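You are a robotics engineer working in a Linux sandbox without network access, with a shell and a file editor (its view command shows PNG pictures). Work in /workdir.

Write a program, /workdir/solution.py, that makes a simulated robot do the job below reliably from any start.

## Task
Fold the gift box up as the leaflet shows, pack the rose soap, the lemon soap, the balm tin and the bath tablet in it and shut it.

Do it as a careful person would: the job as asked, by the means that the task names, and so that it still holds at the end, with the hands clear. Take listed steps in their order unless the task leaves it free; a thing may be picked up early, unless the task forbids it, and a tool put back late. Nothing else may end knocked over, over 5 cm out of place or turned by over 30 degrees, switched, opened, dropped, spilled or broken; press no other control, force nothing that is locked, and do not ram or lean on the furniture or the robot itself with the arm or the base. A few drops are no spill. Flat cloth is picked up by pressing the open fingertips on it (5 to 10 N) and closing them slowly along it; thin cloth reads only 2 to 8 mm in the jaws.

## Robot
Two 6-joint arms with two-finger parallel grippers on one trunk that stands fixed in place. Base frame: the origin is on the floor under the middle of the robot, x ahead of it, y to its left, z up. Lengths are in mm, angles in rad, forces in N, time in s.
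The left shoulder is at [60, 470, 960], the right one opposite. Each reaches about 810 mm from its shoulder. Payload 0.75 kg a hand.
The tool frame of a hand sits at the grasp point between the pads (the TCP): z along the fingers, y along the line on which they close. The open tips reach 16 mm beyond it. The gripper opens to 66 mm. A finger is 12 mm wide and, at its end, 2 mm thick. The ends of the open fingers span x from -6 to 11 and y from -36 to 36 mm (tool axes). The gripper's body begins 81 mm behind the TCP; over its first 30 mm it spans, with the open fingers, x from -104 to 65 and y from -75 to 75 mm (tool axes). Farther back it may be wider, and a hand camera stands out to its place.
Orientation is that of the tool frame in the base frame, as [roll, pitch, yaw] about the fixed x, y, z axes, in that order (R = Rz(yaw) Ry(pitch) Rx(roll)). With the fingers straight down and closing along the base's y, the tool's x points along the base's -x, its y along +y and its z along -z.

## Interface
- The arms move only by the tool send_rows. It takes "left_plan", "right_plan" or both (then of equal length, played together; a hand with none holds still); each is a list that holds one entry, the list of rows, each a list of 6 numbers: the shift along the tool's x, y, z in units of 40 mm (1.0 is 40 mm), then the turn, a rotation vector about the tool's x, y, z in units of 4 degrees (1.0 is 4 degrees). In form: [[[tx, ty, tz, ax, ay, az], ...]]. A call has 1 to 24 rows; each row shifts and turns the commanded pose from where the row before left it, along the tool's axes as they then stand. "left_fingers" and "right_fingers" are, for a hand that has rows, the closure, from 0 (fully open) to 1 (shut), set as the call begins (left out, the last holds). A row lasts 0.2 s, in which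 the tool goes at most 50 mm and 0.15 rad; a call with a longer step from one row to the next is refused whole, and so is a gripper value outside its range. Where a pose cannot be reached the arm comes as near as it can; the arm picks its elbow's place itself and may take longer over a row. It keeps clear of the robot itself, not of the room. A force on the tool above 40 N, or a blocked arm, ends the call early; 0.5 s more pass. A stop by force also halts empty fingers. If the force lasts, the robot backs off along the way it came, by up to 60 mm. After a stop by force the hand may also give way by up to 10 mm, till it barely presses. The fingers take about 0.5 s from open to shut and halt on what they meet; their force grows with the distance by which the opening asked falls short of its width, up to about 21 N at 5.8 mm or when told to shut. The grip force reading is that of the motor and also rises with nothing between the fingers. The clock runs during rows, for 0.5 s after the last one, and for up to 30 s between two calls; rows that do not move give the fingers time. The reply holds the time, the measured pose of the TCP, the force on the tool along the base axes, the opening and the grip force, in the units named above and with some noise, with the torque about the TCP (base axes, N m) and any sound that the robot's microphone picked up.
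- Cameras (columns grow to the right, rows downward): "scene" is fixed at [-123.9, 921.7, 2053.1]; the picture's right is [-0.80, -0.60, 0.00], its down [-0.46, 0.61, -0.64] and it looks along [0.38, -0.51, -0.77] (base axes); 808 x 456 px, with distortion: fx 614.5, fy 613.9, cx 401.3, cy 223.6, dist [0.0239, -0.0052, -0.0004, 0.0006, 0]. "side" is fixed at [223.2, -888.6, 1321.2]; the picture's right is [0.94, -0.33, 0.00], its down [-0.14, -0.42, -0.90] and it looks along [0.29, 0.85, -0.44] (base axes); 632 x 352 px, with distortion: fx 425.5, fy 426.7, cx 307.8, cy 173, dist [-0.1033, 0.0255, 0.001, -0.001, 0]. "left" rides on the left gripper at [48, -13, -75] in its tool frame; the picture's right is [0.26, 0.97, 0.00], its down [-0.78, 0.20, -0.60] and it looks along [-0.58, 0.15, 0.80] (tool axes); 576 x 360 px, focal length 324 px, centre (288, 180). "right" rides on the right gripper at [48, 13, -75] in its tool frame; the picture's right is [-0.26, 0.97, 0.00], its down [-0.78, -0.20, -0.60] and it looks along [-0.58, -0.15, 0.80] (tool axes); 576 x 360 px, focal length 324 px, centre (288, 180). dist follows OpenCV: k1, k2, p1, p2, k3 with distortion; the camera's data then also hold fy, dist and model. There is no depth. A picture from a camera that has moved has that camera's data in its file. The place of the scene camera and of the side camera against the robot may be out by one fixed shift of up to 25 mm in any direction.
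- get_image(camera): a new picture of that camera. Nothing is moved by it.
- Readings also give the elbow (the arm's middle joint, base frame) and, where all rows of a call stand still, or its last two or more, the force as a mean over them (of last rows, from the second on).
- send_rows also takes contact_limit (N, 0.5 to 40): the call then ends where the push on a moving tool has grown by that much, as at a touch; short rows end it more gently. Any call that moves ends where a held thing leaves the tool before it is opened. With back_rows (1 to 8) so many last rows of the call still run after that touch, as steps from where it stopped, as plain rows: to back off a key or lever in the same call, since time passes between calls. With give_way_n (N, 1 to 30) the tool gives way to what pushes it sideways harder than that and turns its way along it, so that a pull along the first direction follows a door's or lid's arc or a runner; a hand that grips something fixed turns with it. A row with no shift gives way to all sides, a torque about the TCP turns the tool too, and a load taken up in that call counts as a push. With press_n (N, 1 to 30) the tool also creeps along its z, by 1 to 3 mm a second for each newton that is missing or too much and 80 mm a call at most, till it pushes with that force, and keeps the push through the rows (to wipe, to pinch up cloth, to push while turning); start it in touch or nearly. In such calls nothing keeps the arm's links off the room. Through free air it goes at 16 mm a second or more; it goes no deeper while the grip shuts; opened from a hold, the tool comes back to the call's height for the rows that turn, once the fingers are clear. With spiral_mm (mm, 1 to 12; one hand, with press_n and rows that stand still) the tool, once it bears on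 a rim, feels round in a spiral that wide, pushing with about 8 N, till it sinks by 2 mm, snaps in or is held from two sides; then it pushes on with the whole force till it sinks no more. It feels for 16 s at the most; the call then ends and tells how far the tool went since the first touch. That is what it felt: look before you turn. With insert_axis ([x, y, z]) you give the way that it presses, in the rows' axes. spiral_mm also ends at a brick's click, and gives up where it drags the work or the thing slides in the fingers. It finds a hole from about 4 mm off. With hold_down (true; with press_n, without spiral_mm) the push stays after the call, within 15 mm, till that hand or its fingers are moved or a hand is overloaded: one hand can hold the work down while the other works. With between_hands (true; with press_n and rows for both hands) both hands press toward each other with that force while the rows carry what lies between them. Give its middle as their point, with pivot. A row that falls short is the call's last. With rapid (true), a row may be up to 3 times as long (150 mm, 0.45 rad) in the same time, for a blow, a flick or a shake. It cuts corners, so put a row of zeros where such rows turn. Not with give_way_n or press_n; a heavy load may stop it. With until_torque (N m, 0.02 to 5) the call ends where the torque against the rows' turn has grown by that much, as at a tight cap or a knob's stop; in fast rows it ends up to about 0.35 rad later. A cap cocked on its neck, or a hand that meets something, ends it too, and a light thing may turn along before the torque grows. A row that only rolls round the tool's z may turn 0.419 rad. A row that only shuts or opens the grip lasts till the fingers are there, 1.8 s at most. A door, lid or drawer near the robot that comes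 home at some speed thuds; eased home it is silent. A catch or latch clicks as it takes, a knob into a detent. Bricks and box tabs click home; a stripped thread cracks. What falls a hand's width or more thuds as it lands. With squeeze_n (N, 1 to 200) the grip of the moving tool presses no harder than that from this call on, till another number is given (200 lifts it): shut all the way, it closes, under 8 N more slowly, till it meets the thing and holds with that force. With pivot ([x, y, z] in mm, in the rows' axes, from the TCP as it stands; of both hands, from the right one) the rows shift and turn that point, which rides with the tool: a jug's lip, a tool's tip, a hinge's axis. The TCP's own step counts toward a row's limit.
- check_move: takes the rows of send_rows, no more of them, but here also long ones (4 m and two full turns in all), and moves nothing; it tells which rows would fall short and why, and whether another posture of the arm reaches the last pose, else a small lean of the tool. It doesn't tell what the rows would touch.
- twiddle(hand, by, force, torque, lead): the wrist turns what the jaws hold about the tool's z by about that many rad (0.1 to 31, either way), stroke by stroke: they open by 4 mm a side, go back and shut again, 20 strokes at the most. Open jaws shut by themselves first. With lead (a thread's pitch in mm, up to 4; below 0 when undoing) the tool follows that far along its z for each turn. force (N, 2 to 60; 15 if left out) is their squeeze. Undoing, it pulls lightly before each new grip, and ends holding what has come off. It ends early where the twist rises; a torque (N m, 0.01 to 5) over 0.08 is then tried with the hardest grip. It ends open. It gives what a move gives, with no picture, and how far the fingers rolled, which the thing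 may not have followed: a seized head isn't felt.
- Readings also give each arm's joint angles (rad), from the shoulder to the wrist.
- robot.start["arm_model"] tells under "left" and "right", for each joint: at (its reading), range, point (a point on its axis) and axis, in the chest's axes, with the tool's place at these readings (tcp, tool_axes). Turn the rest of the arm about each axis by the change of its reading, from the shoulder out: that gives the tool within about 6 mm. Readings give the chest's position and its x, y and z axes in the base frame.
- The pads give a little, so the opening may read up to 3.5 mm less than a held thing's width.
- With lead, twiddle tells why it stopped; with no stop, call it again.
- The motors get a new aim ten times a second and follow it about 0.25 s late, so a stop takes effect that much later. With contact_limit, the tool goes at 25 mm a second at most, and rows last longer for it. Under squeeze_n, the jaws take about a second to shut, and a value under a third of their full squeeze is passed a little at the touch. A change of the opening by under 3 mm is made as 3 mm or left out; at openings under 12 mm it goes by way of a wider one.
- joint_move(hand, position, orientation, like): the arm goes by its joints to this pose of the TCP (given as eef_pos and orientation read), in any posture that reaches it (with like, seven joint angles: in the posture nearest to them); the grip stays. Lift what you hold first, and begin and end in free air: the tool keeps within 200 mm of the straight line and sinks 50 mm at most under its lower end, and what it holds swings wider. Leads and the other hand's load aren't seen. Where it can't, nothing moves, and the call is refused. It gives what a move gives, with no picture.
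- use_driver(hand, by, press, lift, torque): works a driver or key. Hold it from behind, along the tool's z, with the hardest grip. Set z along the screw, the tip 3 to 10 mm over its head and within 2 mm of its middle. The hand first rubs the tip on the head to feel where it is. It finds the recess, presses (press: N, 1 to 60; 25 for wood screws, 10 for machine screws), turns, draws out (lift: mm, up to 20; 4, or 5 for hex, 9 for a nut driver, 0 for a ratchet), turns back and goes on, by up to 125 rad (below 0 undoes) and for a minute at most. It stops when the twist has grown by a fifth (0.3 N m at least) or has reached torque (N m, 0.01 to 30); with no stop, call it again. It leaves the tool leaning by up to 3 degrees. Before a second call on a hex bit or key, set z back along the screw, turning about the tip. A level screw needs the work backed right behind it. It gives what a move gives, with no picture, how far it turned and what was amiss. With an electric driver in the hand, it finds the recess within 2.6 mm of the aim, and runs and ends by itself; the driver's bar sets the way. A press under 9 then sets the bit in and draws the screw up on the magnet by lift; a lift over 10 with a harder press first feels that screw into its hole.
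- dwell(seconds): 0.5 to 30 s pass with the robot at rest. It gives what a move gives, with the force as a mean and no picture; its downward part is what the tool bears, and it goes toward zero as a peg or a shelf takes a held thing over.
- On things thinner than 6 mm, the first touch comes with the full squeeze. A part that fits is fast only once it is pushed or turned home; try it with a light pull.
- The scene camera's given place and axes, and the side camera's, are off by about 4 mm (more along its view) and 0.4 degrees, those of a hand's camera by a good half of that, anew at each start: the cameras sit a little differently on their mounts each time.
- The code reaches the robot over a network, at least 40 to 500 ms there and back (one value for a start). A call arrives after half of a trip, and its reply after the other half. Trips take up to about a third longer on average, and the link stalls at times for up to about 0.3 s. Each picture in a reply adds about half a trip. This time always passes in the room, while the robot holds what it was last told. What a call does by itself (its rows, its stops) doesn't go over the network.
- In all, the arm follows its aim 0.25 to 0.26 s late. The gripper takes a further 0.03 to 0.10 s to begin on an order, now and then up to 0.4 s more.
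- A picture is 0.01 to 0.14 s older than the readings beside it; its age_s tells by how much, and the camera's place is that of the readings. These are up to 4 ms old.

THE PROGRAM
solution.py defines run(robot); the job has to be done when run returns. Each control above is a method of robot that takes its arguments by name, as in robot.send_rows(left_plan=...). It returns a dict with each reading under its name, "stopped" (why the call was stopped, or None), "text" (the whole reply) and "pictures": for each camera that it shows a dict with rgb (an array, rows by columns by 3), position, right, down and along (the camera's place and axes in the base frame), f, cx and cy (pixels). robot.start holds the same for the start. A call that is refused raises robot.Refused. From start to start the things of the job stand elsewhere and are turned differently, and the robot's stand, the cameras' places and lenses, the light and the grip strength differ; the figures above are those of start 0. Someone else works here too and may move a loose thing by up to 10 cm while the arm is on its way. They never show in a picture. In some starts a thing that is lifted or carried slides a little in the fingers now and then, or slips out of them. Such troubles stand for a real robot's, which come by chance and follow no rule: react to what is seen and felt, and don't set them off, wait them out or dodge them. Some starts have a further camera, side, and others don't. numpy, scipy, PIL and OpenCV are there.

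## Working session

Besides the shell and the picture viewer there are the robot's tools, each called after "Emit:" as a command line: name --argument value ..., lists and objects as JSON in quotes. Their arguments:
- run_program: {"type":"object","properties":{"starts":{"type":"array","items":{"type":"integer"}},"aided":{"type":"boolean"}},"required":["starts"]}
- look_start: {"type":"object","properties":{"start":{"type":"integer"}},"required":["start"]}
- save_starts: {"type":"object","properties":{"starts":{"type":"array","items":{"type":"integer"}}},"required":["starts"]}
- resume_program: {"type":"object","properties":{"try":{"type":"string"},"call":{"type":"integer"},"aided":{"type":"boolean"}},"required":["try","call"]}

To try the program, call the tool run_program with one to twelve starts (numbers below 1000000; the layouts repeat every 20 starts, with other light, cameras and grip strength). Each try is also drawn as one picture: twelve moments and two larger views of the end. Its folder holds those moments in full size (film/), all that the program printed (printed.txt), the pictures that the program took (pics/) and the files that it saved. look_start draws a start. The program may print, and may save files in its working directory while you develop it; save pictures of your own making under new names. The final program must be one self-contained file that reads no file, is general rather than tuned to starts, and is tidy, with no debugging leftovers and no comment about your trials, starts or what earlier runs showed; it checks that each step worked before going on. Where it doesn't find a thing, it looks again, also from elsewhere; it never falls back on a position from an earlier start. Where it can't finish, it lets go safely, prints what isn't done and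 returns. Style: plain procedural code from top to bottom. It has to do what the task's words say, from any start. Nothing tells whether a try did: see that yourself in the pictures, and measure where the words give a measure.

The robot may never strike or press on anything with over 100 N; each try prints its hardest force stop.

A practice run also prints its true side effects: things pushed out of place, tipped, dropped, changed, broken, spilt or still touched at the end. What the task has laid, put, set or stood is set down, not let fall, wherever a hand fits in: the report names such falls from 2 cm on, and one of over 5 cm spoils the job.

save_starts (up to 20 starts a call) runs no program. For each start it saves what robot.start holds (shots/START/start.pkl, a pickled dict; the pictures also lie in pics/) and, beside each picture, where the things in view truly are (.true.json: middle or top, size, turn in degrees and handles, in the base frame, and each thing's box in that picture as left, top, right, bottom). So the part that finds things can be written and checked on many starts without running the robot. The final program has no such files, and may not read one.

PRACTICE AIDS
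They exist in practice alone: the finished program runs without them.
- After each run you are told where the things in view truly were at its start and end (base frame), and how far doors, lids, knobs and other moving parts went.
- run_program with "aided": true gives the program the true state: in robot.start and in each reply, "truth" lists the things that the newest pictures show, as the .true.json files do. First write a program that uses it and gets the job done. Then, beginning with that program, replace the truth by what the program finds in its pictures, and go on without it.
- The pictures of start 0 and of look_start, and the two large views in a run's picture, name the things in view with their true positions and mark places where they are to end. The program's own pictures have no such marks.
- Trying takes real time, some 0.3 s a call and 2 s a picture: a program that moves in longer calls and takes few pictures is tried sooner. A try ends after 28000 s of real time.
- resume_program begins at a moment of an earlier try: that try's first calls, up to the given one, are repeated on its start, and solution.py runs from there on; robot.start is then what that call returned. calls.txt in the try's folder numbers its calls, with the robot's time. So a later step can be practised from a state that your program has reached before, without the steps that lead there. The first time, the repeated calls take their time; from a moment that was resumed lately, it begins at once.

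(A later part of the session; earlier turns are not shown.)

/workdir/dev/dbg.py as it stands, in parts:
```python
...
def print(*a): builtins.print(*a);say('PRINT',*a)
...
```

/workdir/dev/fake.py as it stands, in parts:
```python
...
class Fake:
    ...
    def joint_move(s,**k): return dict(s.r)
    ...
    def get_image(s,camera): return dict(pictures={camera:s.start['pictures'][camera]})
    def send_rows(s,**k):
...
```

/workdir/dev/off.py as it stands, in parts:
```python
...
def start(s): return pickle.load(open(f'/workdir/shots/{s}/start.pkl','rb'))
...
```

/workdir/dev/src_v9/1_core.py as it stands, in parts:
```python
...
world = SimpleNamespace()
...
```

View /workdir/v/a.png

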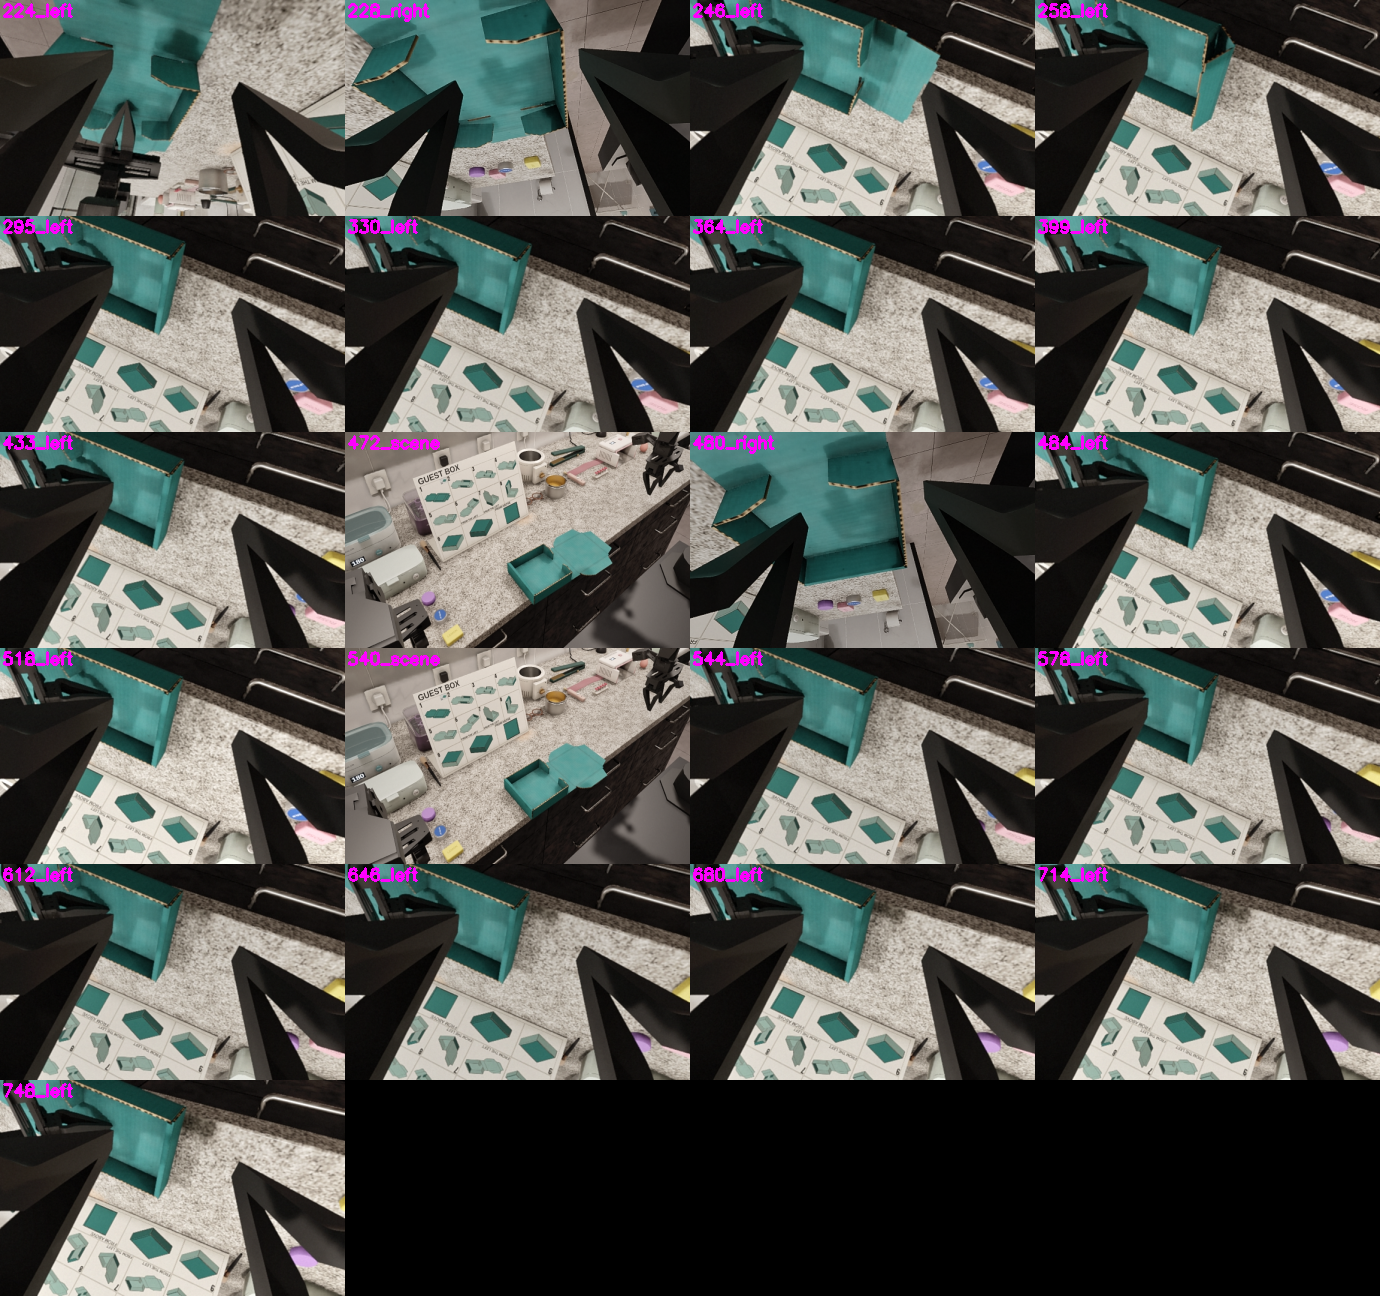

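```bash
cd /workdir && cat src/1_core.py; cat dev/dbg.py
```

```text
"""Fold the gift box as its leaflet shows, pack the four toiletries in it and shut it.

One Kalman filter holds the arms' and cameras' errors, the box's place and the angle of every crease.
It is fed by matching a model of the card to pictures. All folding moves are given in the box's frame:
origin on the counter under the middle of the base, y toward the front wall, x away from the robot.
Lengths are in mm, forces in N, crease and tool angles in degrees.
"""
from types import SimpleNamespace

import cv2
import numpy as np
from scipy.spatial.transform import Rotation

HANDS = ('left', 'right')
OTHER = {'left': 'right', 'right': 'left'}
SIDE = {'left': 1, 'right': -1}
X, Y, Z = np.eye(3)
NONE = np.zeros(3)
world = SimpleNamespace()


class Failed(Exception):
    """A step did not work."""


# ---------------------------------------------------------------- geometry

def rot(vector):
    return cv2.Rodrigues(np.array(vector, float))[0]


def rotvec(R):
    return Rotation.from_matrix(R).as_rotvec()


def turn(axis, degrees):
    return rot(np.radians(degrees) * axis)


def aim(heading, tilt, roll=0):
    """Fingers down, swung by tilt toward heading, then rolled about themselves."""
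    return turn(Z, heading) @ turn(Y, 180 - tilt) @ turn(Z, roll)


def unit(degrees):
    return np.array([np.cos(np.radians(degrees)), np.sin(np.radians(degrees))])


# ---------------------------------------------------------------- the arms

JOINT_AXES = np.array([-Z, Y, Y, -Z, Y, -Z])
REAL_JOINTS = [0, 1, 3, 4, 5, 6]
STIFFNESS = np.array([56, 245, 160, 48, 80, 32])              # N m per rad
SAG = np.array([0, 2.8, 2.8, 9, 5, 0]) / 1000                 # rad per N m of weight
FRICTION = np.array([5.1, 2.5, 3.3, 2, 3, 5.5]) / 1000        # rad by which a moving joint trails
LOAD_FRICTION = np.array([0, 1.4, 1.7, 4, 0, 0]) / 1000       # and more per N m of weight
FULL_WIDTH = 66
TIP = 17


def read_pose(reply, hand):
    return np.array(reply[hand + '_eef_pos'], float), Rotation.from_euler('xyz', reply[hand + '_orientation']).as_matrix()


def picture_axes(picture):
    return np.array([picture['right'], picture['down'], picture['along']], float).T


def new_arm(start, hand):
    model = start['arm_model'][hand]
    points = np.array([model['point'][i] for i in REAL_JOINTS] + [model['tcp']])
    points[0] = points[1]
    R, links, limits = np.eye(3), [], []
    for axis, i, link in zip(JOINT_AXES, REAL_JOINTS, np.diff(points, axis=0)):
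        sense = np.sign(R @ axis @ model['axis'][i])
        R = R @ rot(axis * sense * model['at'][i])
        links.append(R.T @ link)
        limits.append(sorted(sense * np.array(model['range'][i])))
    p, R = read_pose(start, hand)
    picture = start['pictures'][hand]
    arm = SimpleNamespace(shoulder=points[0] + start['chest position'], links=np.array(links), limits=np.array(limits),
                          camera_place=R.T @ (picture['position'] - p), camera_axes=R.T @ picture_axes(picture),
                          sent=(p, R), wanted=(p, R), force=NONE, drift=np.zeros(6), width=FULL_WIDTH)
    arm.q = inverse(arm, p, R)[0]
    return arm


def forward(arm, q):
    """The tool's place and axes, and each joint's place and axis."""
    R, p, points, axes = np.eye(3), arm.shoulder, [], []
    for angle, axis, link in zip(q, JOINT_AXES, arm.links):
        points.append(p)
        axes.append(R @ axis)
        R = R @ rot(axis * angle)
        p = p + R @ link
    return p, R, np.array(points), np.array(axes)


def inverse(arm, p, R):
    """Joint angles for a tool pose, and how much room they leave (below zero: out of reach)."""
    upper, fore = np.linalg.norm(arm.links[1]), arm.links[2, 2] + arm.links[3, 2]
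    wrist = p - R[:, 2] * (arm.links[4, 2] + arm.links[5, 2]) - arm.shoulder
    span = np.linalg.norm(wrist)
    bend = np.arccos(np.clip((span ** 2 - upper ** 2 - fore ** 2) / (2 * upper * fore), -1, 1))
    lean = np.arccos(wrist[2] / span) - np.arctan2(fore * np.sin(bend), upper + fore * np.cos(bend))
    crank = np.arctan2(arm.links[1, 0], arm.links[1, 2])
    waist = -np.arctan2(wrist[1], wrist[0])
    M = rot(-Y * (lean + bend)) @ rot(Z * waist) @ R
    q = np.array([waist, lean - crank, bend + crank,
                  -np.arctan2(M[1, 2], M[0, 2]), np.arccos(np.clip(M[2, 2], -1, 1)), -np.arctan2(M[2, 1], -M[2, 0])])
    return q, min((q - arm.limits[:, 0]).min(), (arm.limits[:, 1] - q).min(), q[4] - 0.15, (upper + fore - span - 4) / 150)


def true_pose(hand, q, state=None):
    """Where the tool really is when the motors stand at q."""
    state = world.state if state is None else state
    error = state[PART[hand]]
    p, R = forward(world.arms[hand], q + error[:6] + state[PART['sway']])[:2]
    return p + error[6:9], R


def motor_angles(hand, p, R):
    error = world.state[PART[hand]]
    q, room = inverse(world.arms[hand], p - error[6:9], R)
    return q - error[:6], room


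def command(arm, q, drift, lever, force):
    """The pose to ask for so that the soft joints come to rest at q and push with force at the tool point lever."""
    p, R, points, axes = forward(arm, q)
    centres = [(points[1] + points[2]) / 2, (points[2] + points[4]) / 2, p + R @ (-15, 0, -90)]
    weight = np.zeros(6)
    for centre, newtons, last in zip(centres, (8.8, 7.8, 8.3), (2, 3, 6)):
        weight[:last] += np.sum(np.cross(centre - points, -newtons * Z) * axes, 1)[:last] / 1000
    push = np.sum(np.cross(p + R @ lever - points, force) * axes, 1) / 1000
    return forward(arm, q - SAG * weight + drift * (FRICTION + LOAD_FRICTION * np.abs(weight)) + push / STIFFNESS)[:2]


def tip_lever(finger, width):
    """The end of finger -1 or +1, or the middle between both ends (0), in the tool's frame."""
    return np.array([0, finger * width / 2, TIP])


def above_stand(p, R, width):
    """Raises a commanded pose where a fingertip would dip toward the robot's own stand."""
    tips = [p + R @ tip_lever(finger, width) for finger in (-1, 1)]
    return p + max(0, *(841 - 0.75 * max(x - 176, 0) - z for x, _, z in tips)) * Z, R


def plan(hand, stops, finger, width, step):
    """Commands that lead a fingertip straight through the stops (place, orientation, force)."""
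    arm = world.arms[hand]
    q, drift, opening, force, commands = arm.q, arm.drift, arm.width, arm.force, []
    p, R = true_pose(hand, q)
    p = p + R @ tip_lever(finger, opening)
    for p_end, R_end, force_end in stops:
        q_start, (q_end, room) = q, motor_angles(hand, p_end - R_end @ tip_lever(finger, width), R_end)
        if room < -0.02:
            raise Failed(f'the {hand} hand cannot reach {np.round(p_end)}')
        count = 1 + int(max(np.linalg.norm(p_end - p) / step, np.abs(q_end - q).max() / 0.1, np.linalg.norm(force_end - force) / 6))
        for share in np.linspace(0, 1, count + 1)[1:]:
            opening += np.clip(width - opening, -22, 22)
            lever, blend = tip_lever(finger, opening), q_start + share * (q_end - q_start)
            R = true_pose(hand, blend)[1]
            straight, room = motor_angles(hand, p + share * (p_end - p) - R @ lever, R)
            q_next = straight if room > -0.02 else blend
            drift, q = np.clip(drift + (q_next - q) / 0.002, -1, 1), q_next
            commands.append(above_stand(*command(arm, q, drift, lever, force + share * (force_end - force)), opening))
        p, force = p_end, force_end
    return commands, dict(q=q, drift=drift, force=force, width=width, wanted=commands[-1])


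def rows_for(arm, commands):
    rows, (p, R) = [], arm.sent
    for p_next, R_next in commands:
        swing = rotvec(R.T @ R_next)
        count = 1 + int(max(np.linalg.norm(p_next - p) / 48, np.linalg.norm(swing) / 0.145))
        for i in range(count):
            shift = (R @ rot(swing * i / count)).T @ (p_next - p) / count
            rows.append([*(shift / 40).tolist(), *(np.degrees(swing) / count / 4).tolist()])
        p, R = p_next, R_next
    arm.sent = p, R
    return rows


def take_over(hand):
    """Holds the hand where it is, so that the pose from which the next rows start is known exactly."""
    arm = world.arms[hand]
    p, R = arm.sent = command(arm, inverse(arm, *read_pose(world.reply, hand))[0], np.zeros(6), NONE, NONE)
    try:
        world.robot.joint_move(hand=hand, position=p.tolist(), orientation=Rotation.from_matrix(R).as_euler('xyz').tolist(),
                               like=world.reply[hand + '_joint angles'])
    except world.robot.Refused:
        pass


def play(commands, rest=0, **options):
    """Sends each hand's commands. Tells whether they ran to their end."""
    rows = {hand: rows_for(world.arms[hand], commands[hand]) for hand in commands}
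    count = max(map(len, rows.values())) + rest
    for first in range(0, count, 24):
        plans = {hand + '_plan': [(rows[hand] + [[0] * 6] * count)[first:min(first + 24, count)]] for hand in rows}
        reply = world.reply = world.robot.send_rows(**plans, **options)
        world.clicks += reply['text'].count('click')
        if reply['stopped'] or 'out of reach' in reply['text']:
            for hand in HANDS if reply['stopped'] else rows:
                take_over(hand)
            return False
    return True


def perform(commands, rest, slip_ends=False, **options):
    """Plays commands, going on where the robot only stopped because card shifted in the fingers."""
    done = play(commands, rest, **options)
    if not done and not slip_ends and 'held thing' in str(world.reply['stopped']):
        options.pop('squeeze_n', None)
        done = play({hand: [world.arms[hand].wanted] for hand in HANDS}, rest, **options)
    if not done:
        for hand, arm in world.arms.items():
            arm.q, arm.force = inverse(arm, *read_pose(world.reply, hand))[0], NONE
        raise Failed(f"a hand was stopped ({world.reply['stopped'] or 'out of reach'})")


def fingers(hand, width):
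    return {hand + '_fingers': float(np.clip(1 - width / FULL_WIDTH, 0, 1))}


def move(hand, stops, finger=0, width=None, step=25, rest=0, brace=None, **options):
    """Leads a fingertip through the stops; the other hand meanwhile goes through the stops in brace."""
    width = world.arms[hand].width if width is None else width
    if width != world.arms[hand].width:
        options |= fingers(hand, width)
    plans = {hand: plan(hand, stops, finger, width, step)}
    if brace:
        plans[OTHER[hand]] = plan(OTHER[hand], brace, 0, world.arms[OTHER[hand]].width, step)
    for h in plans:
        vars(world.arms[h]).update(plans[h][1])
    perform({h: plans[h][0] for h in plans}, rest, **options)


def grip(hand, width, rest=3, **options):
    """Sets the opening with the arm at rest and returns what it reads."""
    world.arms[hand].width = width
    perform({hand: []}, rest, **fingers(hand, width), **options)
    return world.reply[hand + '_opening']


def box_frame():
    x, y, z, yaw = world.state[PART['box']]
    return turn(Z, yaw), np.array([x, y, z])


def at(place, R, force=NONE):
    """A stop given in the box's frame."""
    axes, origin = box_frame()
    return origin + axes @ place, axes @ R, axes @ force


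def in_box(p):
    axes, origin = box_frame()
    return axes.T @ (p - origin)


def here(hand, shift=NONE, force=NONE):
    """The stop where the hand was last sent, with a shift and a force along the box's axes."""
    p, R = true_pose(hand, world.arms[hand].q)
    return p + TIP * R[:, 2] + box_frame()[0] @ shift, R, box_frame()[0] @ force


def felt_tip(hand, finger=0):
    """Where a fingertip has got to, in the box's frame."""
    p, R = true_pose(hand, inverse(world.arms[hand], *read_pose(world.reply, hand))[0])
    return in_box(p + R @ tip_lever(finger, world.reply[hand + '_opening']))


def reachable(hand, stop, room=0.03):
    return motor_angles(hand, stop[0] - TIP * stop[1][:, 2], stop[1])[1] > room


# ======== development only
import pickle,zlib,base64,builtins,traceback
np.set_printoptions(precision=1,suppress=True,linewidth=200)
_f=open('out.txt','w');D=SimpleNamespace(n=0,ang={},say=1,box=None,things={},loads=[],shots=[],res=None,pend='')
def say(*a): builtins.print(*a,file=_f,flush=True)
def print(*a): builtins.print(*a);say('PRINT',*a)
SIM={'front wall':'front','wall top':'top','inner wall':'inner','back wall':'back','lid':'lid','lid flap':'flap','left side':'far','right side':'near','left front ear':'far front ear','right front ear':'near front ear','left back ear':'far back ear','right back ear':'near back ear','left lid wing':'far wing','right lid wing':'near wing'}
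def short(n): return n if ' ' not in n else ''.join(w[0] for w in n.split())
def note(r):
    D.fresh={}
    for x in r.get('truth') or []:
        D.things[x['name']]=x
        if x['name']=='gift box':
            b=(*x['centre'][:2],x['yaw']%360-180,x['tilt'])
            if D.box is None or np.abs(np.array(b)-D.box).max()>1.5: D.box=b;D.pend+=' box(%.0f,%.0f y%.0f t%.0f)'%b
        elif x['name'][9:] in SIM and 'now' in x:
            n=SIM[x['name'][9:]];D.fresh[n]=x['now']
            if abs(x['now']-D.ang.get(n,0))>1.5: D.ang[n]=x['now'];D.pend+=f" {short(n)}={x['now']:.0f}"
def pend(): s=D.pend;D.pend='';return s
class Spy:
    def __init__(s,robot): s.r=robot;s.start=robot.start;s.Refused=robot.Refused
    def __getattr__(s,k):
        def call(**a):
            D.n+=1;r=getattr(s.r,k)(**a);note(r)
            if k=='get_image': D.pic=r['pictures'][a['camera']]
            else:
                ex=[l for l in r['text'].split('\n') if l.strip() and ('reach' in l or not l.startswith(('left','right','time','chest','truth')))]
                ex=[l for l in ex if not l.startswith('stops so far')]
                if ex: D.pend+=' !!'+' '.join(ex)[:160]
            return r
        return call
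_move,_look,_grip,_fit,_take=move,look,grip,fit,take_picture
def move(hand,stops,finger=0,width=None,step=25,*a,**k):
    try: _move(hand,stops,finger,width,step,*a,**k)
    finally:
        for h in HANDS:
            arm=world.arms[h];r=world.reply;q=inverse(arm,*read_pose(r,h))[0];p,_,pts,ax=forward(arm,q)
            D.loads.append((h,q,inverse(arm,*arm.sent)[0],-(np.sum(np.cross(p-pts,r[h+'_wrist_force'])*ax,1)/1000+ax@r[h+'_torque']),arm.force,arm.drift,r[h+'_wrist_force']))
        w=in_box(stops[-1][0]);e=felt_tip(hand,finger)-w
        if D.say and (step<20 or D.pend or np.abs(e).max()>6): say(f"{D.n} {hand[0]}{w.round().astype(int).tolist()} e{e.round().astype(int).tolist()} o{world.reply[hand+'_opening']:.0f}".replace(', ',' ')+pend())
def grip(hand,width,*a,**k):
    r=_grip(hand,width,*a,**k)
    if D.say: say(f'{D.n} grip {hand[0]} {width:.0f}->{r:.1f}'+pend())
    return r
def fit(*a,**k):
    r=_fit(*a,**k);D.res.append(r) if D.res is not None else 0;return r
def take_picture(name):
    D.shot=_take(name);D.shots.append((D.n,name,D.pic,world.state.copy(),world.cov.copy(),dict(D.ang),dict(D.fresh),world.arms[name].force if name in HANDS else NONE));return D.shot
def overlay(shot,state):
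    im=np.ascontiguousarray(shot.rgb[...,::-1].clip(0,255).astype(np.uint8));pa,fl,px,nr,cut=visible_rim(shot,state)
    if len(px):
        o,f=match_rim(shot,px,nr,cut,3)
        for u,g in zip(px,f&(np.abs(o)<1.5)): cv2.circle(im,tuple(int(v) for v in np.round(u)),1,(0,255,255) if g else (0,0,255),-1)
    return im
def look(name,*a,**k):
    D.res=[];b=world.state[PART['box']].copy();s=_look(name,*a,**k);r=max(D.res,key=lambda r:r.score)
    d=' '.join(f'{short(n)}={angle(n):.0f}/{v:.0f}' for n,v in D.fresh.items() if abs(angle(n)-v)>3.5)
    say(f"{D.n} LOOK {name} {'' if s else 'FAILED '}n{len(D.res)} hits{r.hits} {r.share:.2f} m{r.misfit:.2f} s{sorted(round(x.score) for x in D.res)[::-1][:3]} {world.state[PART['box']]} {d}"+pend())
    cv2.imwrite(f'ov_{D.n:03d}.jpg',overlay(D.shot,world.state));D.res=None;return s
def peek(c='side'):
    c=c if c in world.robot.start['pictures'] or CK else 'scene'
    r=world.robot.get_image(camera=c);cv2.imwrite(f'ov_{D.n:03d}.jpg',np.asarray(r['pictures'][c]['rgb'])[...,::-1]);say(D.n,'peek'+pend())
def angles(): say('   ',' '.join(f'{short(k)}={v:.0f}({angle(k):.0f})' for k,v in D.ang.items()))
def checkpoint(name):
    say('== checkpoint',name,'call',D.n);pickle.dump(({k:v for k,v in vars(world).items() if k not in('robot','reply')},D.n,D.ang,D.box),open(f'ck_{name}.pkl','wb'))
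_s=open('sum.txt','w');D.c=[];D.tries=3
def brief(*a): builtins.print(*a,file=_s,flush=True);say('##',*a)
def counted(name,tag):
    f=globals()[name]
    def g(*a,**k): D.c.append(tag);say('--',name,*[x for x in a if isinstance(x,(str,int))]);return f(*a,**k)
    globals()[name]=g
for _n,_t in dict(lift_lid='L',tilt_tray='t',bend_side='S',bend_ear='E',raise_front='R',roll_front='O',raise_back='B',twist_wing='T',crush_wing='C',twist_flap='F',pick='p',find_things='f',tuck_lid='U',press_lid='P').items(): counted(_n,_t)
_Failed=Failed
class Failed(_Failed):
    def __init__(s,m): super().__init__(m);D.c.append(f"<{D.n}:{m.replace('a hand was stopped (stopped in ','')[:55]}>");say('FAILED',m)
_do=do;_run=run;_begin=begin
def do(place,step,arguments):
    D.c=[];n=D.n;r=_do(place,step,arguments,D.tries);k=[i for i,s in enumerate(STEPS) if s[2] is step and s[3]==arguments][0]
    brief(f"{k}@{D.n}:{''.join(D.c)}");checkpoint(str(k+1));return r
def rest_from(k,to=99):
    for name,*step in STEPS[k:to]:
        if do(*step): return
def final():
    a=D.ang;bad={short(k):round(v) for k,v in a.items() if abs(v-dict(top=83,inner=96).get(k,90))>3}
    brief('END t%d'%world.reply['time_s'],'back %.0f lid %.0f flap %.0f'%tuple(a.get(k,0) for k in('back','lid','flap')),bad)
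def test(robot):
    _run(robot);final()
def run(robot):
    robot=Spy(robot);note(robot.start)
    try:
        if CK:
            w,D.n,D.ang,D.box=pickle.loads(zlib.decompress(base64.b64decode(CK)));vars(world).update(w);world.robot=robot;world.reply=robot.start
        test(robot)
    except Exception: brief(traceback.format_exc()[-900:]);peek('scene')
    pickle.dump(D.loads,open('loads.pkl','wb'))
    pickle.dump((vars(world).get('arms'),D.shots),open('shots.pkl','wb'))
def things():
    for n in THINGS: say('  ',n,world.things[n][0],world.things[n][1] and round(world.things[n][1]),D.things.get(n,{}).get('centre'),D.things.get(n,{}).get('yaw'))
```

```bash
cd /workdir && grep -n get_image runs/152_start154/calls.txt | awk '{print $1}' | tr '\n' ' '; echo; ls runs/152_start154/pics/*.png | xargs -n1 basename | grep -v ^000 | tr '\n' ' '; echo; sed -n 200,252p runs/152_start154/calls.txt | tr '\n' ';'; grep -n "clicks\|locked" src/*.py
```

```text
3:3 6:6 9:9 12:12 14:14 17:17 20:20 23:23 25:25 27:27 29:29 31:31 38:38 45:45 52:52 68:68 73:73 79:79 89:89 91:91 107:107 113:113 119:119 131:131 133:133 145:145 155:155 159:159 171:171 173:173 185:185 189:189 205:205 216:216 251:251 284:284 317:317 350:350 383:383 420:420 428:428 432:432 465:465 486:486 490:490 523:523 556:556 589:589 622:622 655:655 688:688 
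003_scene.png 007_left.png 011_left.png 015_left.png 017_left.png 022_right.png 026_right.png 030_right.png 033_right.png 035_scene.png 037_left.png 040_left.png 049_left.png 059_left.png 068_left.png 090_right.png 096_right.png 104_right.png 115_right.png 117_right.png 136_right.png 143_right.png 150_right.png 164_right.png 166_right.png 180_right.png 191_right.png 195_left.png 208_left.png 211_left.png 224_left.png 228_right.png 246_left.png 258_left.png 295_left.png 330_left.png 364_left.png 399_left.png 433_left.png 472_scene.png 480_right.png 484_left.png 518_left.png 540_scene.png 544_left.png 578_left.png 612_left.png 646_left.png 680_left.png 714_left.png 748_left.png 
200 427.4 s send_rows;201 431.9 s send_rows;202 434.5 s send_rows;203 436.9 s send_rows;204 439.5 s send_rows;205 439.6 s get_image;206 443.4 s send_rows;207 448.8 s send_rows;208 449.8 s send_rows;209 454.0 s send_rows;210 456.4 s send_rows;211 458.5 s send_rows;212 459.7 s send_rows;213 461.1 s send_rows;214 463.5 s send_rows;215 465.9 s send_rows;216 466.0 s get_image;217 469.1 s send_rows;218 472.6 s send_rows;219 474.4 s send_rows;220 475.8 s send_rows;221 477.0 s send_rows;222 478.2 s send_rows;223 479.4 s send_rows;224 481.0 s send_rows;225 482.8 s send_rows;226 483.6 s joint_move;227 484.4 s joint_move;228 485.3 s send_rows;229 487.0 s send_rows;230 489.3 s send_rows;231 490.3 s send_rows;232 492.5 s send_rows;233 494.9 s send_rows;234 496.1 s send_rows;235 497.6 s send_rows;236 499.0 s send_rows;237 500.2 s send_rows;238 502.6 s send_rows;239 505.0 s send_rows;240 506.2 s send_rows;241 507.7 s send_rows;242 509.1 s send_rows;243 510.3 s send_rows;244 512.7 s send_rows;245 515.1 s send_rows;246 516.3 s send_rows;247 517.8 s send_rows;248 519.2 s send_rows;249 520.4 s send_rows;250 523.6 s send_rows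;251 523.7 s get_image;252 527.0 s send_rows;src/1_core.py:204:        world.clicks += reply['text'].count('click')
src/2_vision.py:314:    expect(world.locked, 1)
src/3_survey.py:98:    world.robot, world.reply, world.clicks, world.things, world.locked = robot, robot.start, 0, {}, {}
src/5_fold.py:89:    """Pinches the front wall once it is locked, else the near side. Returns the hand and its place and orientation."""
src/5_fold.py:90:    if world.locked:
src/5_fold.py:312:def press_tabs(clicks):
src/5_fold.py:315:        if world.clicks >= clicks + 2:
src/5_fold.py:368:    clicks = world.clicks
src/5_fold.py:377:    press_tabs(clicks)
src/5_fold.py:379:    expect(dict(zip(FRONT, LOCKED if world.clicks > clicks else SPRUNG)), 6)
src/5_fold.py:390:        if world.clicks and angle('front') > 80 and front_fold() > 160:
src/5_fold.py:391:            world.locked = dict(zip(FRONT, LOCKED)) | dict.fromkeys(('near', 'far', 'near front ear', 'far front ear'), 89)
```

```bash
cd /workdir && grep -h -i "click" runs/1[2-5]*/out.txt | sed 's/.*!!//' | sort | uniq -c | sort -rn | head -20; grep -l -i click runs/*/out.txt | wc -l
```

```text
      6 heard: click, click
      1 heard: click, click stopped in row 2 (left hand): the held thing left the tool; the commanded pose is now the measured one front=90
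      1 heard: click, click stopped in row 2 (left hand): the held thing left the tool; the commanded pose is now the measured one
      1     c=world.clicks;pinch_front();press_tabs(c);final()
56
```

```bash
cd /workdir && cat > solution.py <<'E'
def run(robot):
    t = robot.start['text']
    print([l for l in t.split('\n') if l.strip() and not l.startswith(('left_', 'right_', 'chest', 'truth'))], robot.start['left_opening'])
E
ls runs/152_start154/
```

```text
calls.txt
film
film.png
pics
printed.txt
solution.py
```

Emit:
resume_program --try "152_start154" --call 226

```text
start 154: the program ran to its end; ended at 484 s after 0 calls; force stops 0; side effects: guest box is still touched; guest box front is still touched; guest box inner is still touched; picture: runs/153_start154/film.png
truly, at the start (base frame, mm): gift box middle [510.0, -100.0, 839.0], turned 180.0 degrees; rose soap middle [527.0, 222.0, 847.0], turned -68.0 degrees; gift box inside top [510.0, -102.0, 841.0], turned 180.0 degrees; lemon soap middle [448.0, 119.0, 847.0], turned -87.0 degrees; balm tin middle [534.0, 134.0, 847.0], turned 6.0 degrees; bath tablet middle [451.0, 233.0, 847.0], turned -2.0 degrees; gift box right side middle [412.0, -100.0, 839.0], turned to 0.0 degrees (shut 90.0, open 0.0); gift box right front ear middle [412.0, 5.0, 839.0], turned to -0.0 degrees (shut 90.0, open 0.0); gift box right back ear middle [412.0, -203.0, 839.0], turned to 0.0 degrees (shut 90.0, open 0.0); gift box front wall middle [510.0, 3.0, 839.0], turned to -0.0 degrees (shut 90.0, open 0.0); gift box back wall middle [510.0, -204.0, 839.0], turned to -0.0 degrees (shut 90.0, open 0.0); gift box wall top middle [510.0, 28.0, 839.0], turned to 0.0 degrees (shut 90.0, open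 0.0); gift box inner wall middle [510.0, 52.0, 839.0], turned to 0.0 degrees (shut 90.0, open 0.0); gift box right lid wing middle [422.0, -304.0, 839.0], turned to 0.0 degrees (shut 90.0, open 0.0); UV steriliser start button middle [643.0, 300.0, 868.0], slid to -0.0 (shut 0.0, open 2.0); gift box left side middle [608.0, -100.0, 839.0], turned to 0.0 degrees (shut 90.0, open 0.0)
truly, at the end (base frame, mm): gift box middle [393.0, -39.0, 839.0], turned -179.0 degrees; rose soap middle [514.0, 351.0, 847.0], turned -89.0 degrees; gift box inside top [393.0, -41.0, 841.0], turned -179.0 degrees; lemon soap middle [400.0, 294.0, 847.0], turned -89.0 degrees; balm tin middle [475.0, 296.0, 847.0], turned -14.0 degrees; bath tablet middle [556.0, 299.0, 847.0], turned -3.0 degrees; gift box inner wall middle [392.0, 35.0, 862.0], turned to 98.4 degrees (shut 90.0, open 0.0); gift box front wall middle [392.0, 43.0, 861.0], turned to 89.4 degrees (shut 90.0, open 0.0); gift box wall top middle [392.0, 39.0, 883.0], turned to 80.5 degrees (shut 90.0, open 0.0); gift box right front ear middle [342.0, 39.0, 862.0], turned to 89.6 degrees (shut 90.0, open 0.0); gift box left front ear middle [442.0, 40.0, 862.0], turned to 89.6 degrees (shut 90.0, open 0.0); gift box left back ear middle [446.0, -120.0, 862.0], turned to 83.6 degrees (shut 90.0, open 0.0); gift box back wall middle [394.0, -142.0, 840.0], turned to 0.0 degrees (shut 90.0, open 0.0); gift box right back ear middle [341.0, -120.0, 862.0], turned to 85.2 degrees (shut 90.0, open 0.0); gift box left side middle [470.0, -39.0, 861.0], turned to 88.5 degrees (shut 90.0, open 0.0); gift box right side middle [316.0, -40.0, 861.0], turned to 88.5 degrees (shut 90.0, open 0.0)
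truly, parts that move: gift box right side turns from 90 (shut) to 0 (open) degrees: 0 at the start, 0 to 157.7 on the way, 88.5 at the end; gift box right front ear turns from 90 (shut) to 0 (open) degrees: -0 at the start, -67.3 to 170.3 on the way, 89.6 at the end; gift box right back ear turns from 90 (shut) to 0 (open) degrees: 0 at the start, -64.8 to 166.1 on the way, 85.2 at the end; gift box front wall turns from 90 (shut) to 0 (open) degrees: -0 at the start, -0 to 91.2 on the way, 89.4 at the end; gift box back wall turns from 90 (shut) to 0 (open) degrees: -0 at the start, -1.3 to 4.1 on the way, 0 at the end; gift box wall top turns from 90 (shut) to 0 (open) degrees: 0 at the start, -0.1 to 109.5 on the way, 80.5 at the end; gift box inner wall turns from 90 (shut) to 0 (open) degrees: 0 at the start, 0 to 98.9 on the way, 98.4 at the end; gift box right lid wing turns from 90 (shut) to 0 (open) degrees: 0 at the start, 0 to 0.1 on the way, 0.1 at the end
['time_s: 483.6', 'heard: click, click'] 10.4
```

```bash
cd /workdir && cp dev/clean_v9.py solution.py && grep -n "world.robot\.\|robot\.[a-z_]*(" src/*.py; sed -n 1,140p src/3_survey.py
```

```text
src/1_core.py:191:        world.robot.joint_move(hand=hand, position=p.tolist(), orientation=Rotation.from_matrix(R).as_euler('xyz').tolist(),
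src/1_core.py:193:    except world.robot.Refused:
src/1_core.py:203:        reply = world.reply = world.robot.send_rows(**plans, **options)
src/2_vision.py:135:    picture = world.robot.get_image(camera=name)['pictures'][name]
src/7_run.py:51:        except (Failed, world.robot.Refused):
src/7_run.py:85:        except (Failed, world.robot.Refused) as error:
# ---------------------------------------------------------------- getting about and looking round

def travel(hand, stop, height, finger=0, width=None):
    """Goes up to a height over the counter, across, and down to a stop."""
    level = box_frame()[1][2] + height
    now = here(hand)
    stops = [(np.r_[p[:2], level], R, NONE) for p, R, _ in (now, stop) if p[2] < level - 5]
    stops = [s for s in stops if reachable(hand, s, 0)]
    move(hand, stops + [stop], finger, width, step=45)


def presses(hand):
    return world.arms[hand].force.any()


def park(hand, y=430):
    place = np.array([270, y * SIDE[hand], COUNTER_HEIGHT + 230])
    if np.linalg.norm(here(hand)[0] - place) > 30:
        travel(hand, (place, aim(0, 0), NONE), 170, width=FULL_WIDTH)


def make_way_for(hand):
    if not presses(OTHER[hand]):
        park(OTHER[hand])


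def viewpoint(hand, target, R, distance):
    """A stop from which the hand's camera sees a point of the box's frame above the fingertips, drawn in till it is in reach."""
    arm = world.arms[hand]
    p, R, force = at(target - R @ (arm.camera_place + distance * np.array([-0.42, 0.13 * SIDE[hand], 0.9]) - TIP * Z), R)
    for _ in range(40):
        if reachable(hand, (p, R), 0.1):
            break
        inward = (arm.shoulder - p) * (1, 1, 0)
        p = p + 8 * inward / np.linalg.norm(inward)
    return p, R, force


def view(hand, target, R, distance=230, height=110, **options):
    make_way_for(hand)
    travel(hand, viewpoint(hand, target, R, distance), height, width=FULL_WIDTH)
    return look(hand, **options)


def overview(guesses=({},)):
    """Looks for the box with the scene camera, moving the free hands farther out of its way if need be."""
    unsettle(10, 5, 8)
    for y in (430, 700):
        for hand in HANDS:
            if not presses(hand):
                park(hand, y)
        if look('scene', guesses):
            return


def heading_to(hand, target):
    """The direction from a shoulder to a point, in the box's frame."""
    x, y, _ = target - in_box(world.arms[hand].shoulder)
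    return np.degrees(np.arctan2(y, x))


def stretched_tool(hand, place, least):
    """The orientation, leaning toward the shoulder no more than it must, in which a hand reaches a point of the box's frame."""
    tools = [aim(heading_to(hand, place), tilt) for tilt in range(least, 46, 5)]
    return next((R for R in tools if reachable(hand, at(place, R), 0.15)), tools[-1])


def find_blank():
    for attempt in range(3):
        shot = take_picture('scene')
        result = fit(shot, search(shot, world.state, 400, range(-45, 46, 3)), world.cov, 8)
        if trusted(result) and result.hits > 200:
            world.state, world.cov = result.state, result.cov
            return
        for hand in HANDS:
            travel(hand, (np.array([200, (520 + 100 * attempt) * SIDE[hand], COUNTER_HEIGHT + 260]), aim(30 * SIDE[hand], 0), NONE), 200)
    raise Failed('the flat box was not found')


def calibrate(hand):
    """Learns an arm's errors from several views of the flat blank."""
    shots, side = [], SIDE[hand]
    views = [((-20, -20), 0, 5, 0, 330), ((-40, 60), -25, 25, 90, 290), ((-40, -60), -25, 25, -80, 290), ((-30, 40), 10, 0, -40, 250),
             ((-40, -120), -10, 35, -60, 300), ((-40, 0), 0, 15, 60, 300)]
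    for (x, y), swing, tilt, roll, distance in views:
        target = np.array([x, y, 0])
        R = aim(heading_to(hand, target) + swing * side, tilt, roll * side)
        shot = view(hand, target, R, distance, 150, reach=(60, 30, 20)[min(len(shots), 2)])
        if shot:
            shots.append(shot)
        if len(shots) == 4:
            calibrate_mount(hand, shots)
            return shots
    raise Failed(f'the {hand} camera did not make out the flat box')


def begin(robot):
    world.robot, world.reply, world.clicks, world.things, world.locked = robot, robot.start, 0, {}, {}
    world.arms = {hand: new_arm(robot.start, hand) for hand in HANDS}
    world.state, world.cov = np.zeros(len(SPREAD)), np.diag(SPREAD ** 2)
    world.state[PART['box']] = 450, 0, COUNTER_HEIGHT, 0
    for hand in HANDS:
        take_over(hand)


def survey():
    find_blank()
    world.edge = find_edge(calibrate('left') + calibrate('right'))
    park('right')
    look('scene')
    find_things(THINGS, box_frame()[1][1] + 280)
```

```bash
cd /workdir && sed -n 1,400p src/6_lid.py
```

```text
# ---------------------------------------------------------------- the lid

def lid_frame(back, lid):
    """The middle of the lid's crease, and axes across the lid, along it and out of its inner face."""
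    cos, sin = unit(back + lid)
    return np.r_[0, (-81.5, 1.5) + 43.2 * unit(180 - back)], np.array([X, (0, -cos, sin), (0, sin, cos)]).T


def lid_stop(lid_angles, place, R, force=NONE):
    """A stop whose place and force are given along the lid's axes."""
    origin, axes = lid_frame(*lid_angles)
    return at(origin + axes @ place, R, axes @ force)


def lid_angles():
    return angle('back'), angle('lid')


def hold_tray():
    hold_down('left', np.array([0, 0, 3]), aim(-90, 30))


def observe_lid(guesses=({},)):
    origin, axes = lid_frame(*lid_angles())
    observe('right', origin + axes @ (0, 115, 0), aim(90, 0, 0), 250, guesses)


def lift_lid():
    """Presses a finger's pad against the flat flap's edge and leads that edge up round the lid's crease."""
    R, length, push = aim(90, 12, 90), 187.3, 7
    finger, rim = np.sign(-R[1, 1]), np.array([0, -312, -low_corner(R)[2]])
    travel('right', at(rim + (0, -8, 25), R), 80, finger, 30)
    move('right', [at(rim + (0, -8, 3), R), at(rim + (0, -8, -1), R, -8 * Z), at(rim - 8 * Y, R, -3 * Z), at(rim + 2 * Y, R, 3 * (Y - Z))],
         finger, step=4)
    move('right', [at(rim, R, push * Y - 3 * Z)], finger, step=4, rest=1, brace=braced('left', push * Y))
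    crease = rim + (length + np.clip((felt_tip('right', finger) - rim)[1], -5, 5)) * Y

    def arc(degrees, effort=1, clear=0):
        cos, sin = unit(degrees)
        along, normal = np.array([0, -cos, sin]), np.array([0, sin, cos])
        force = np.interp(degrees, (0, 17, 45), (0, 1, 0.5)) * normal - push * along - 3 * max(0, 1 - degrees / 10) * Z
        return crease + (length + clear) * along, R, effort * force

    for low, high in ((0, 6), (6, 20), (20, 40), (40, 55)):
        move('right', [at(*arc(a)) for a in np.linspace(low, high, 7)[1:]], finger, step=6, brace=braced('left', arc(high)[2]))
        if (felt_tip('right', finger) - arc(high)[0])[1] > 14:
            settle('right')
            move('right', [here('right'), here('right', (0, -10, 30))], step=10, brace=braced('left', NONE))
            break
    else:
        move('right', [at(*arc(55, 0.3)), at(*arc(43, 0, 6)), at(*arc(27, 0, 14))], finger, step=6, brace=braced('left', NONE))
    unsettle()
    expect({'lid': 0.55 * (high - 10)}, 10)


def raise_back():
    """Takes hold of the lifted lid and draws the back wall up by it."""
    def stop(back, lid, pull=0, along=162):
        return lid_stop((back, lid), (0, along, 0), aim(90, np.clip(90 - back - lid, -5, 40), 90), pull * Y)

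    travel('right', stop(0, 4, 0, 210), 170, -1, 60)
    move('right', [stop(0, lid, 0, 160) for lid in (4, 20, 35, 55)], -1, step=15)
    move('right', [stop(0, 55)], 0, 0, rest=3)
    move('right', [stop(*a) for a in ((0, 55, 4), (15, 55, 7), (30, 50, 6), (45, 45, 6), (60, 40, 6), (45, 30), (28, 25))], step=8)
    grip('right', FULL_WIDTH)
    move('right', [stop(28, 25, 0, 215)])
    unsettle()
    expect({'back': 28, 'lid': 18}, 8)


def fold_back():
    hold_tray()
    for _ in range(6):
        observe_lid([{'back': back, 'lid': lid} for back, lid in ((0, 0), (0, 10), (0, 22), (15, 20), (28, 18))])
        if angle('back') > 18:
            return
        if sum(lid_angles()) > 9:
            raise_back()
        else:
            lift_lid()
    raise Failed('the back wall would not rise')


def twist_wing(s):
    """Pinches a wing from beyond the lid's end and turns it in round its crease."""
    lid = lid_angles()

    def stop(degrees, along=115):
        out, up = 22 * unit(degrees)
        return lid_stop(lid, (s * (72 + out), along, up), aim(90, 90 - sum(lid), 90 - s * degrees))

    start = angle(WINGS[s])
    travel('right', stop(start, 215), 200, width=FULL_WIDTH)
    move('right', [stop(start)], step=15)
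    grip('right', 0)
    move('right', [stop(degrees) for degrees in (*np.linspace(start, 110, 10), 95, 80, 68, 55)], step=8)
    grip('right', 24)
    move('right', [stop(55, 200)])
    unsettle()
    expect({WINGS[s]: 52})


def crush_wing(s):
    """Pushes a wing over and squeezes it flat onto the lid, so that it springs back to a right angle."""
    lid, start = lid_angles(), angle(WINGS[s])

    def pose(roll):
        return aim(90, 90 - sum(lid), 90 - s * (roll - 180))

    def stop(degrees, roll, push, off=1.5, along=114):
        out, up = 29 * unit(degrees) + off * unit(degrees - 90) - 8 * unit(roll)
        return lid_stop(lid, (s * (72 + out), along, up), pose(roll), s * push * unit(degrees + 90)[0] * X)

    finger = np.sign(pose(180)[:, 1] @ lid_frame(*lid)[1][:, 2])
    travel('right', stop(start, 118, 0, 14, 205), 200, finger, FULL_WIDTH)
    move('right', [stop(start, 118, 0, 14)], finger, step=15)
    move('right', [stop(degrees, 118, push) for degrees, push in zip(np.linspace(start, 100, 4), (0, 3, 5, 6))] + [stop(118, 122, 6)],
         finger, step=5, brace=braced('left', -8 * s * X))
    grip('right', 0, 5, squeeze_n=10)
    move('right', [lid_stop(lid, (42 * s, 114, 2), pose(150)), lid_stop(lid, (47 * s, 114, 2), pose(178))], step=5, rest=1,
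         brace=braced('left', NONE))
    grip('right', 0, squeeze_n=200)
    grip('right', 30)
    move('right', [lid_stop(lid, (47 * s, 205, 2), pose(178))])
    unsettle()
    expect({WINGS[s]: 90})


WINGS = {-1: 'near wing', 1: 'far wing'}


def fold_wing(s):
    hold_tray()
    for attempt in range(6):
        observe_lid(each(WINGS[s], (0, 30, 52, 75, 92)))
        if stands(WINGS[s], 86 - attempt):
            return
        (twist_wing if angle(WINGS[s]) < 40 else crush_wing)(s)
    raise Failed(f'the {WINGS[s]} would not stay in')


def twist_flap():
    """Pinches the flap and turns it in round its crease."""
    rest = lid_angles()
    low = (rest[0] - 6, max(rest[1] - 6, 38 - rest[0]))

    def stop(lid, degrees, off=0):
        origin, axes = lid_frame(*lid)
        R = turn(X, 90 - sum(lid) - degrees) @ turn(Y, -35) @ aim(90, 0, 90)
        return at(origin + axes @ np.r_[-5, (153.3, 0) + 12 * unit(degrees)] - off * R[:, 2], R)

    start = angle('flap')
    travel('right', stop(rest, start, 58), 200, width=FULL_WIDTH)
    move('right', [stop(rest, start)], step=15)
    grip('right', 0)
    move('right', [stop(low, degrees) for degrees in (*np.linspace(start, 110, 10)[1:], 95, 80)] + [stop(rest, 55)], step=8)
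    grip('right', 40)
    move('right', [stop(rest, 55, 58)])
    unsettle()
    expect({'flap': 54})


def fold_flap():
    hold_tray()
    for _ in range(4):
        observe_lid(each('flap', (0, 30, 55)))
        if stands('flap', 42):
            return
        twist_flap()
    raise Failed('the flap would not stay in')


# ---------------------------------------------------------------- shutting

def push_stop(back, lid, push=0, along=75, off=1.5):
    """The right hand's stop with both fingertips against the lid's outer face."""
    origin, axes = lid_frame(back, lid)
    R = aim(90, 50, 0)
    return at(origin + axes @ (0, along, -off) + R[:, 0] * np.interp(back + lid, (130, 150), (5.5, -8.5)), R, push * axes[:, 2])


def tuck_stop(lid, along, pad, push=0, pull=0, off=1.5):
    """The left hand's stop with its back finger on the lid's outer face, meeting it at the angle pad."""
    return lid_stop((88, lid), (0, along, -off), aim(-90, pad + lid - 182, -90), np.array([0, -pull, push]))


def raise_lid():
    """Pushes the lid up and over while the left hand holds the front wall down."""
    back, lid = lid_angles()
    hold_down('left', np.array([0, 79, 44]), aim(-90, 45), 14)
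    travel('right', push_stop(back, lid, 0, 205, 30), 230, width=50)
    move('right', [push_stop(back, lid, 0, along, off) for along, off in ((150, 28), (85, 14), (85, 1.5))], step=12)
    if np.linalg.norm(felt_tip('right') - in_box(here('right')[0])) > 22:
        raise Failed('the hand did not get under the lid')
    way = ((40, 28, 1, 82), (55, 34, 1.5, 78), (70, 40, 2, 75), (82, 44, 2, 75), (90, 48, 2.5, 75), (91, 55, 3, 75))
    move('right', [push_stop(max(b, back), max(l, min(lid, 55)), push, along) for b, l, push, along in way], step=7)
    move('right', [(*push_stop(90, 56)[:2], -3.5 * Z)])
    settle('left')
    move('left', [here('left'), here('left', (0, 0, 5)), here('left', (0, 30, 22)), here('left', (0, 80, 65))], step=15)


def tuck_lid():
    """Takes the lid over with the left hand, steers the flap in behind the front wall and presses the lid down."""
    def backstop(force):
        return [at((0, -86, 34), aim(90, 60, 0), force * Y)]

    move('left', [at((0, 140, 170), aim(-90, 35, -90)), tuck_stop(57, 135, 160, off=25)], -1, FULL_WIDTH, step=20)
    move('left', [tuck_stop(57, 135, 160), tuck_stop(65, 135, 150, 1.5)], -1, step=6)
    move('right', [push_stop(90, 57, 0, 60, 15), at((0, -105, 70), aim(90, 60, 0)), at((0, -100, 34), aim(90, 60, 0))] + backstop(0),
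         step=10)
    move('left', [tuck_stop(67, 135, 115, 1.5)], -1, step=6)
    move('left', [tuck_stop(67, 135, 115, 1.5)], -1, 47, rest=1)
    move('left', [tuck_stop(67, 122, 115, 1.5, 4)], -1, step=4, brace=backstop(2.5))
    pull = 7
    for lid, push in ((67, 1.5), (70, 1.5), (76, 2), (81, 2.5), (85, 2.5)):  # the flap is kept some 6 mm inside the wall
        stop = tuck_stop(lid, 110, 115, push, pull)
        move('left', [stop], -1, step=4, brace=backstop(0.65 * pull))
        bend = (felt_tip('right') - in_box(backstop(0)[0][0]) - felt_tip('left', -1) + in_box(stop[0]))[1]
        pull = np.clip(pull + 0.45 * (6 - bend), 2, 11)
    move('left', [tuck_stop(86, 111, 110, 3), tuck_stop(86, 111, 96, 3)], -1, step=4, brace=backstop(0))
    move('left', [tuck_stop(88, 110, 90, 4)], -1, step=4, rest=1)
    move('left', [tuck_stop(86, along, 90, off=off) for along, off in ((110, 4), (135, 55))], -1, step=8,
         brace=[at((0, -125, 60), aim(90, 60, 0))])
    unsettle(8, 3)


def press_lid():
    """Presses the lid home with one fingertip till the other meets the front wall's top, so that it ends flush."""
    hold_down('left', np.array([0, 64, 46]), aim(-60, 0), 14)
    let_go('left')


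def shut():
    states = [dict(back=back, lid=lid, flap=flap) for back, lid, flap in ((88, 91, 89), (88, 85, 89), (45, 40, 55), (15, 20, 55))]
    observe_lid([{}] + states)
    for _ in range(6):
        tucked = sum(lid_angles()) > 160
        if tucked:
            press_lid()
        else:
            raise_lid()
            tuck_lid()
        expect(states[0], 6)
        shot = observe('left', (0, 40, 40), aim(-90, 10), 260, states)
        if tucked and sum(lid_angles()) > 176.5 and shot.misfit < 0.18:
            return
    raise Failed('the lid would not stay shut')
```

```bash
cd /workdir && python3 - <<'E'
import re
p='src/1_core.py';s=open(p).read()
s=s.replace('''def take_over(hand):
''','''def ask(control, **arguments):
    """Calls a control of the robot and counts the clicks that its reply tells of."""
    reply = control(**arguments)
    world.clicks += reply['text'].count('click')
    return reply


def take_over(hand):
''')
s=s.replace('''        world.robot.joint_move(hand=hand, position=p.tolist(), orientation=Rotation.from_matrix(R).as_euler('xyz').tolist(),
                               like=world.reply[hand + '_joint angles'])
''','''        ask(world.robot.joint_move, hand=hand, position=p.tolist(), orientation=Rotation.from_matrix(R).as_euler('xyz').tolist(),
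            like=world.reply[hand + '_joint angles'])
''')
s=s.replace('''        reply = world.reply = world.robot.send_rows(**plans, **options)
        world.clicks += reply['text'].count('click')
''','''        reply = world.reply = ask(world.robot.send_rows, **plans, **options)
''')
open(p,'w').write(s)
p='src/2_vision.py';s=open(p).read()
s=s.replace("world.robot.get_image(camera=name)['pictures'][name]","ask(world.robot.get_image, camera=name)['pictures'][name]")
open(p,'w').write(s)
E
diff -r dev/src_v9 src; for r in runs/152_start15[0-9] runs/14[0-9]_start14*; do echo $r $(grep joint_move $r/calls.txt | awk '{print $1}' | tr '\n' ' ') / $(wc -l < $r/calls.txt); done; grep -n "def ask\|\bask\b" src/*.py
```

```text
diff -r dev/src_v9/1_core.py src/1_core.py
185a186,192
> def ask(control, **arguments):
>     """Calls a control of the robot and counts the clicks that its reply tells of."""
>     reply = control(**arguments)
>     world.clicks += reply['text'].count('click')
>     return reply
> 
> 
191,192c198,199
<         world.robot.joint_move(hand=hand, position=p.tolist(), orientation=Rotation.from_matrix(R).as_euler('xyz').tolist(),
<                                like=world.reply[hand + '_joint angles'])
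---
>         ask(world.robot.joint_move, hand=hand, position=p.tolist(), orientation=Rotation.from_matrix(R).as_euler('xyz').tolist(),
>             like=world.reply[hand + '_joint angles'])
203,204c210
<         reply = world.reply = world.robot.send_rows(**plans, **options)
<         world.clicks += reply['text'].count('click')
---
>         reply = world.reply = ask(world.robot.send_rows, **plans, **options)
diff -r dev/src_v9/2_vision.py src/2_vision.py
135c135
<     picture = world.robot.get_image(camera=name)['pictures'][name]
---
>     picture = ask(world.robot.get_image, camera=name)['pictures'][name]
runs/152_start150 1 2 / 419
runs/152_start151 1 2 / 403
runs/152_start152 1 2 / 403
runs/152_start153 1 2 229 230 / 423
runs/152_start154 1 2 226 227 478 479 / 723
runs/152_start155 1 2 125 126 / 462
runs/152_start156 1 2 / 452
runs/152_start157 1 2 / 404
runs/152_start158 1 2 217 218 / 400
runs/152_start159 1 2 164 165 265 266 270 271 / 446
runs/147_start140 1 2 56 57 355 356 / 428
runs/147_start141 1 2 237 238 / 412
runs/147_start142 1 2 347 348 371 372 403 404 / 460
runs/147_start143 1 2 / 467
runs/147_start144 1 2 / 427
runs/147_start145 1 2 / 405
runs/147_start146 1 2 263 264 / 447
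runs/147_start147 1 2 88 89 / 435
runs/147_start148 1 2 / 409
runs/147_start149 1 2 / 431
runs/148_start143 1 2 / 60
runs/149_start143 1 2 43 44 / 72
src/1_core.py:129:    """The pose to ask for so that the soft joints come to rest at q and push with force at the tool point lever."""
src/1_core.py:186:def ask(control, **arguments):
src/1_core.py:198:        ask(world.robot.joint_move, hand=hand, position=p.tolist(), orientation=Rotation.from_matrix(R).as_euler('xyz').tolist(),
src/1_core.py:210:        reply = world.reply = ask(world.robot.send_rows, **plans, **options)
src/2_vision.py:135:    picture = ask(world.robot.get_image, camera=name)['pictures'][name]
```

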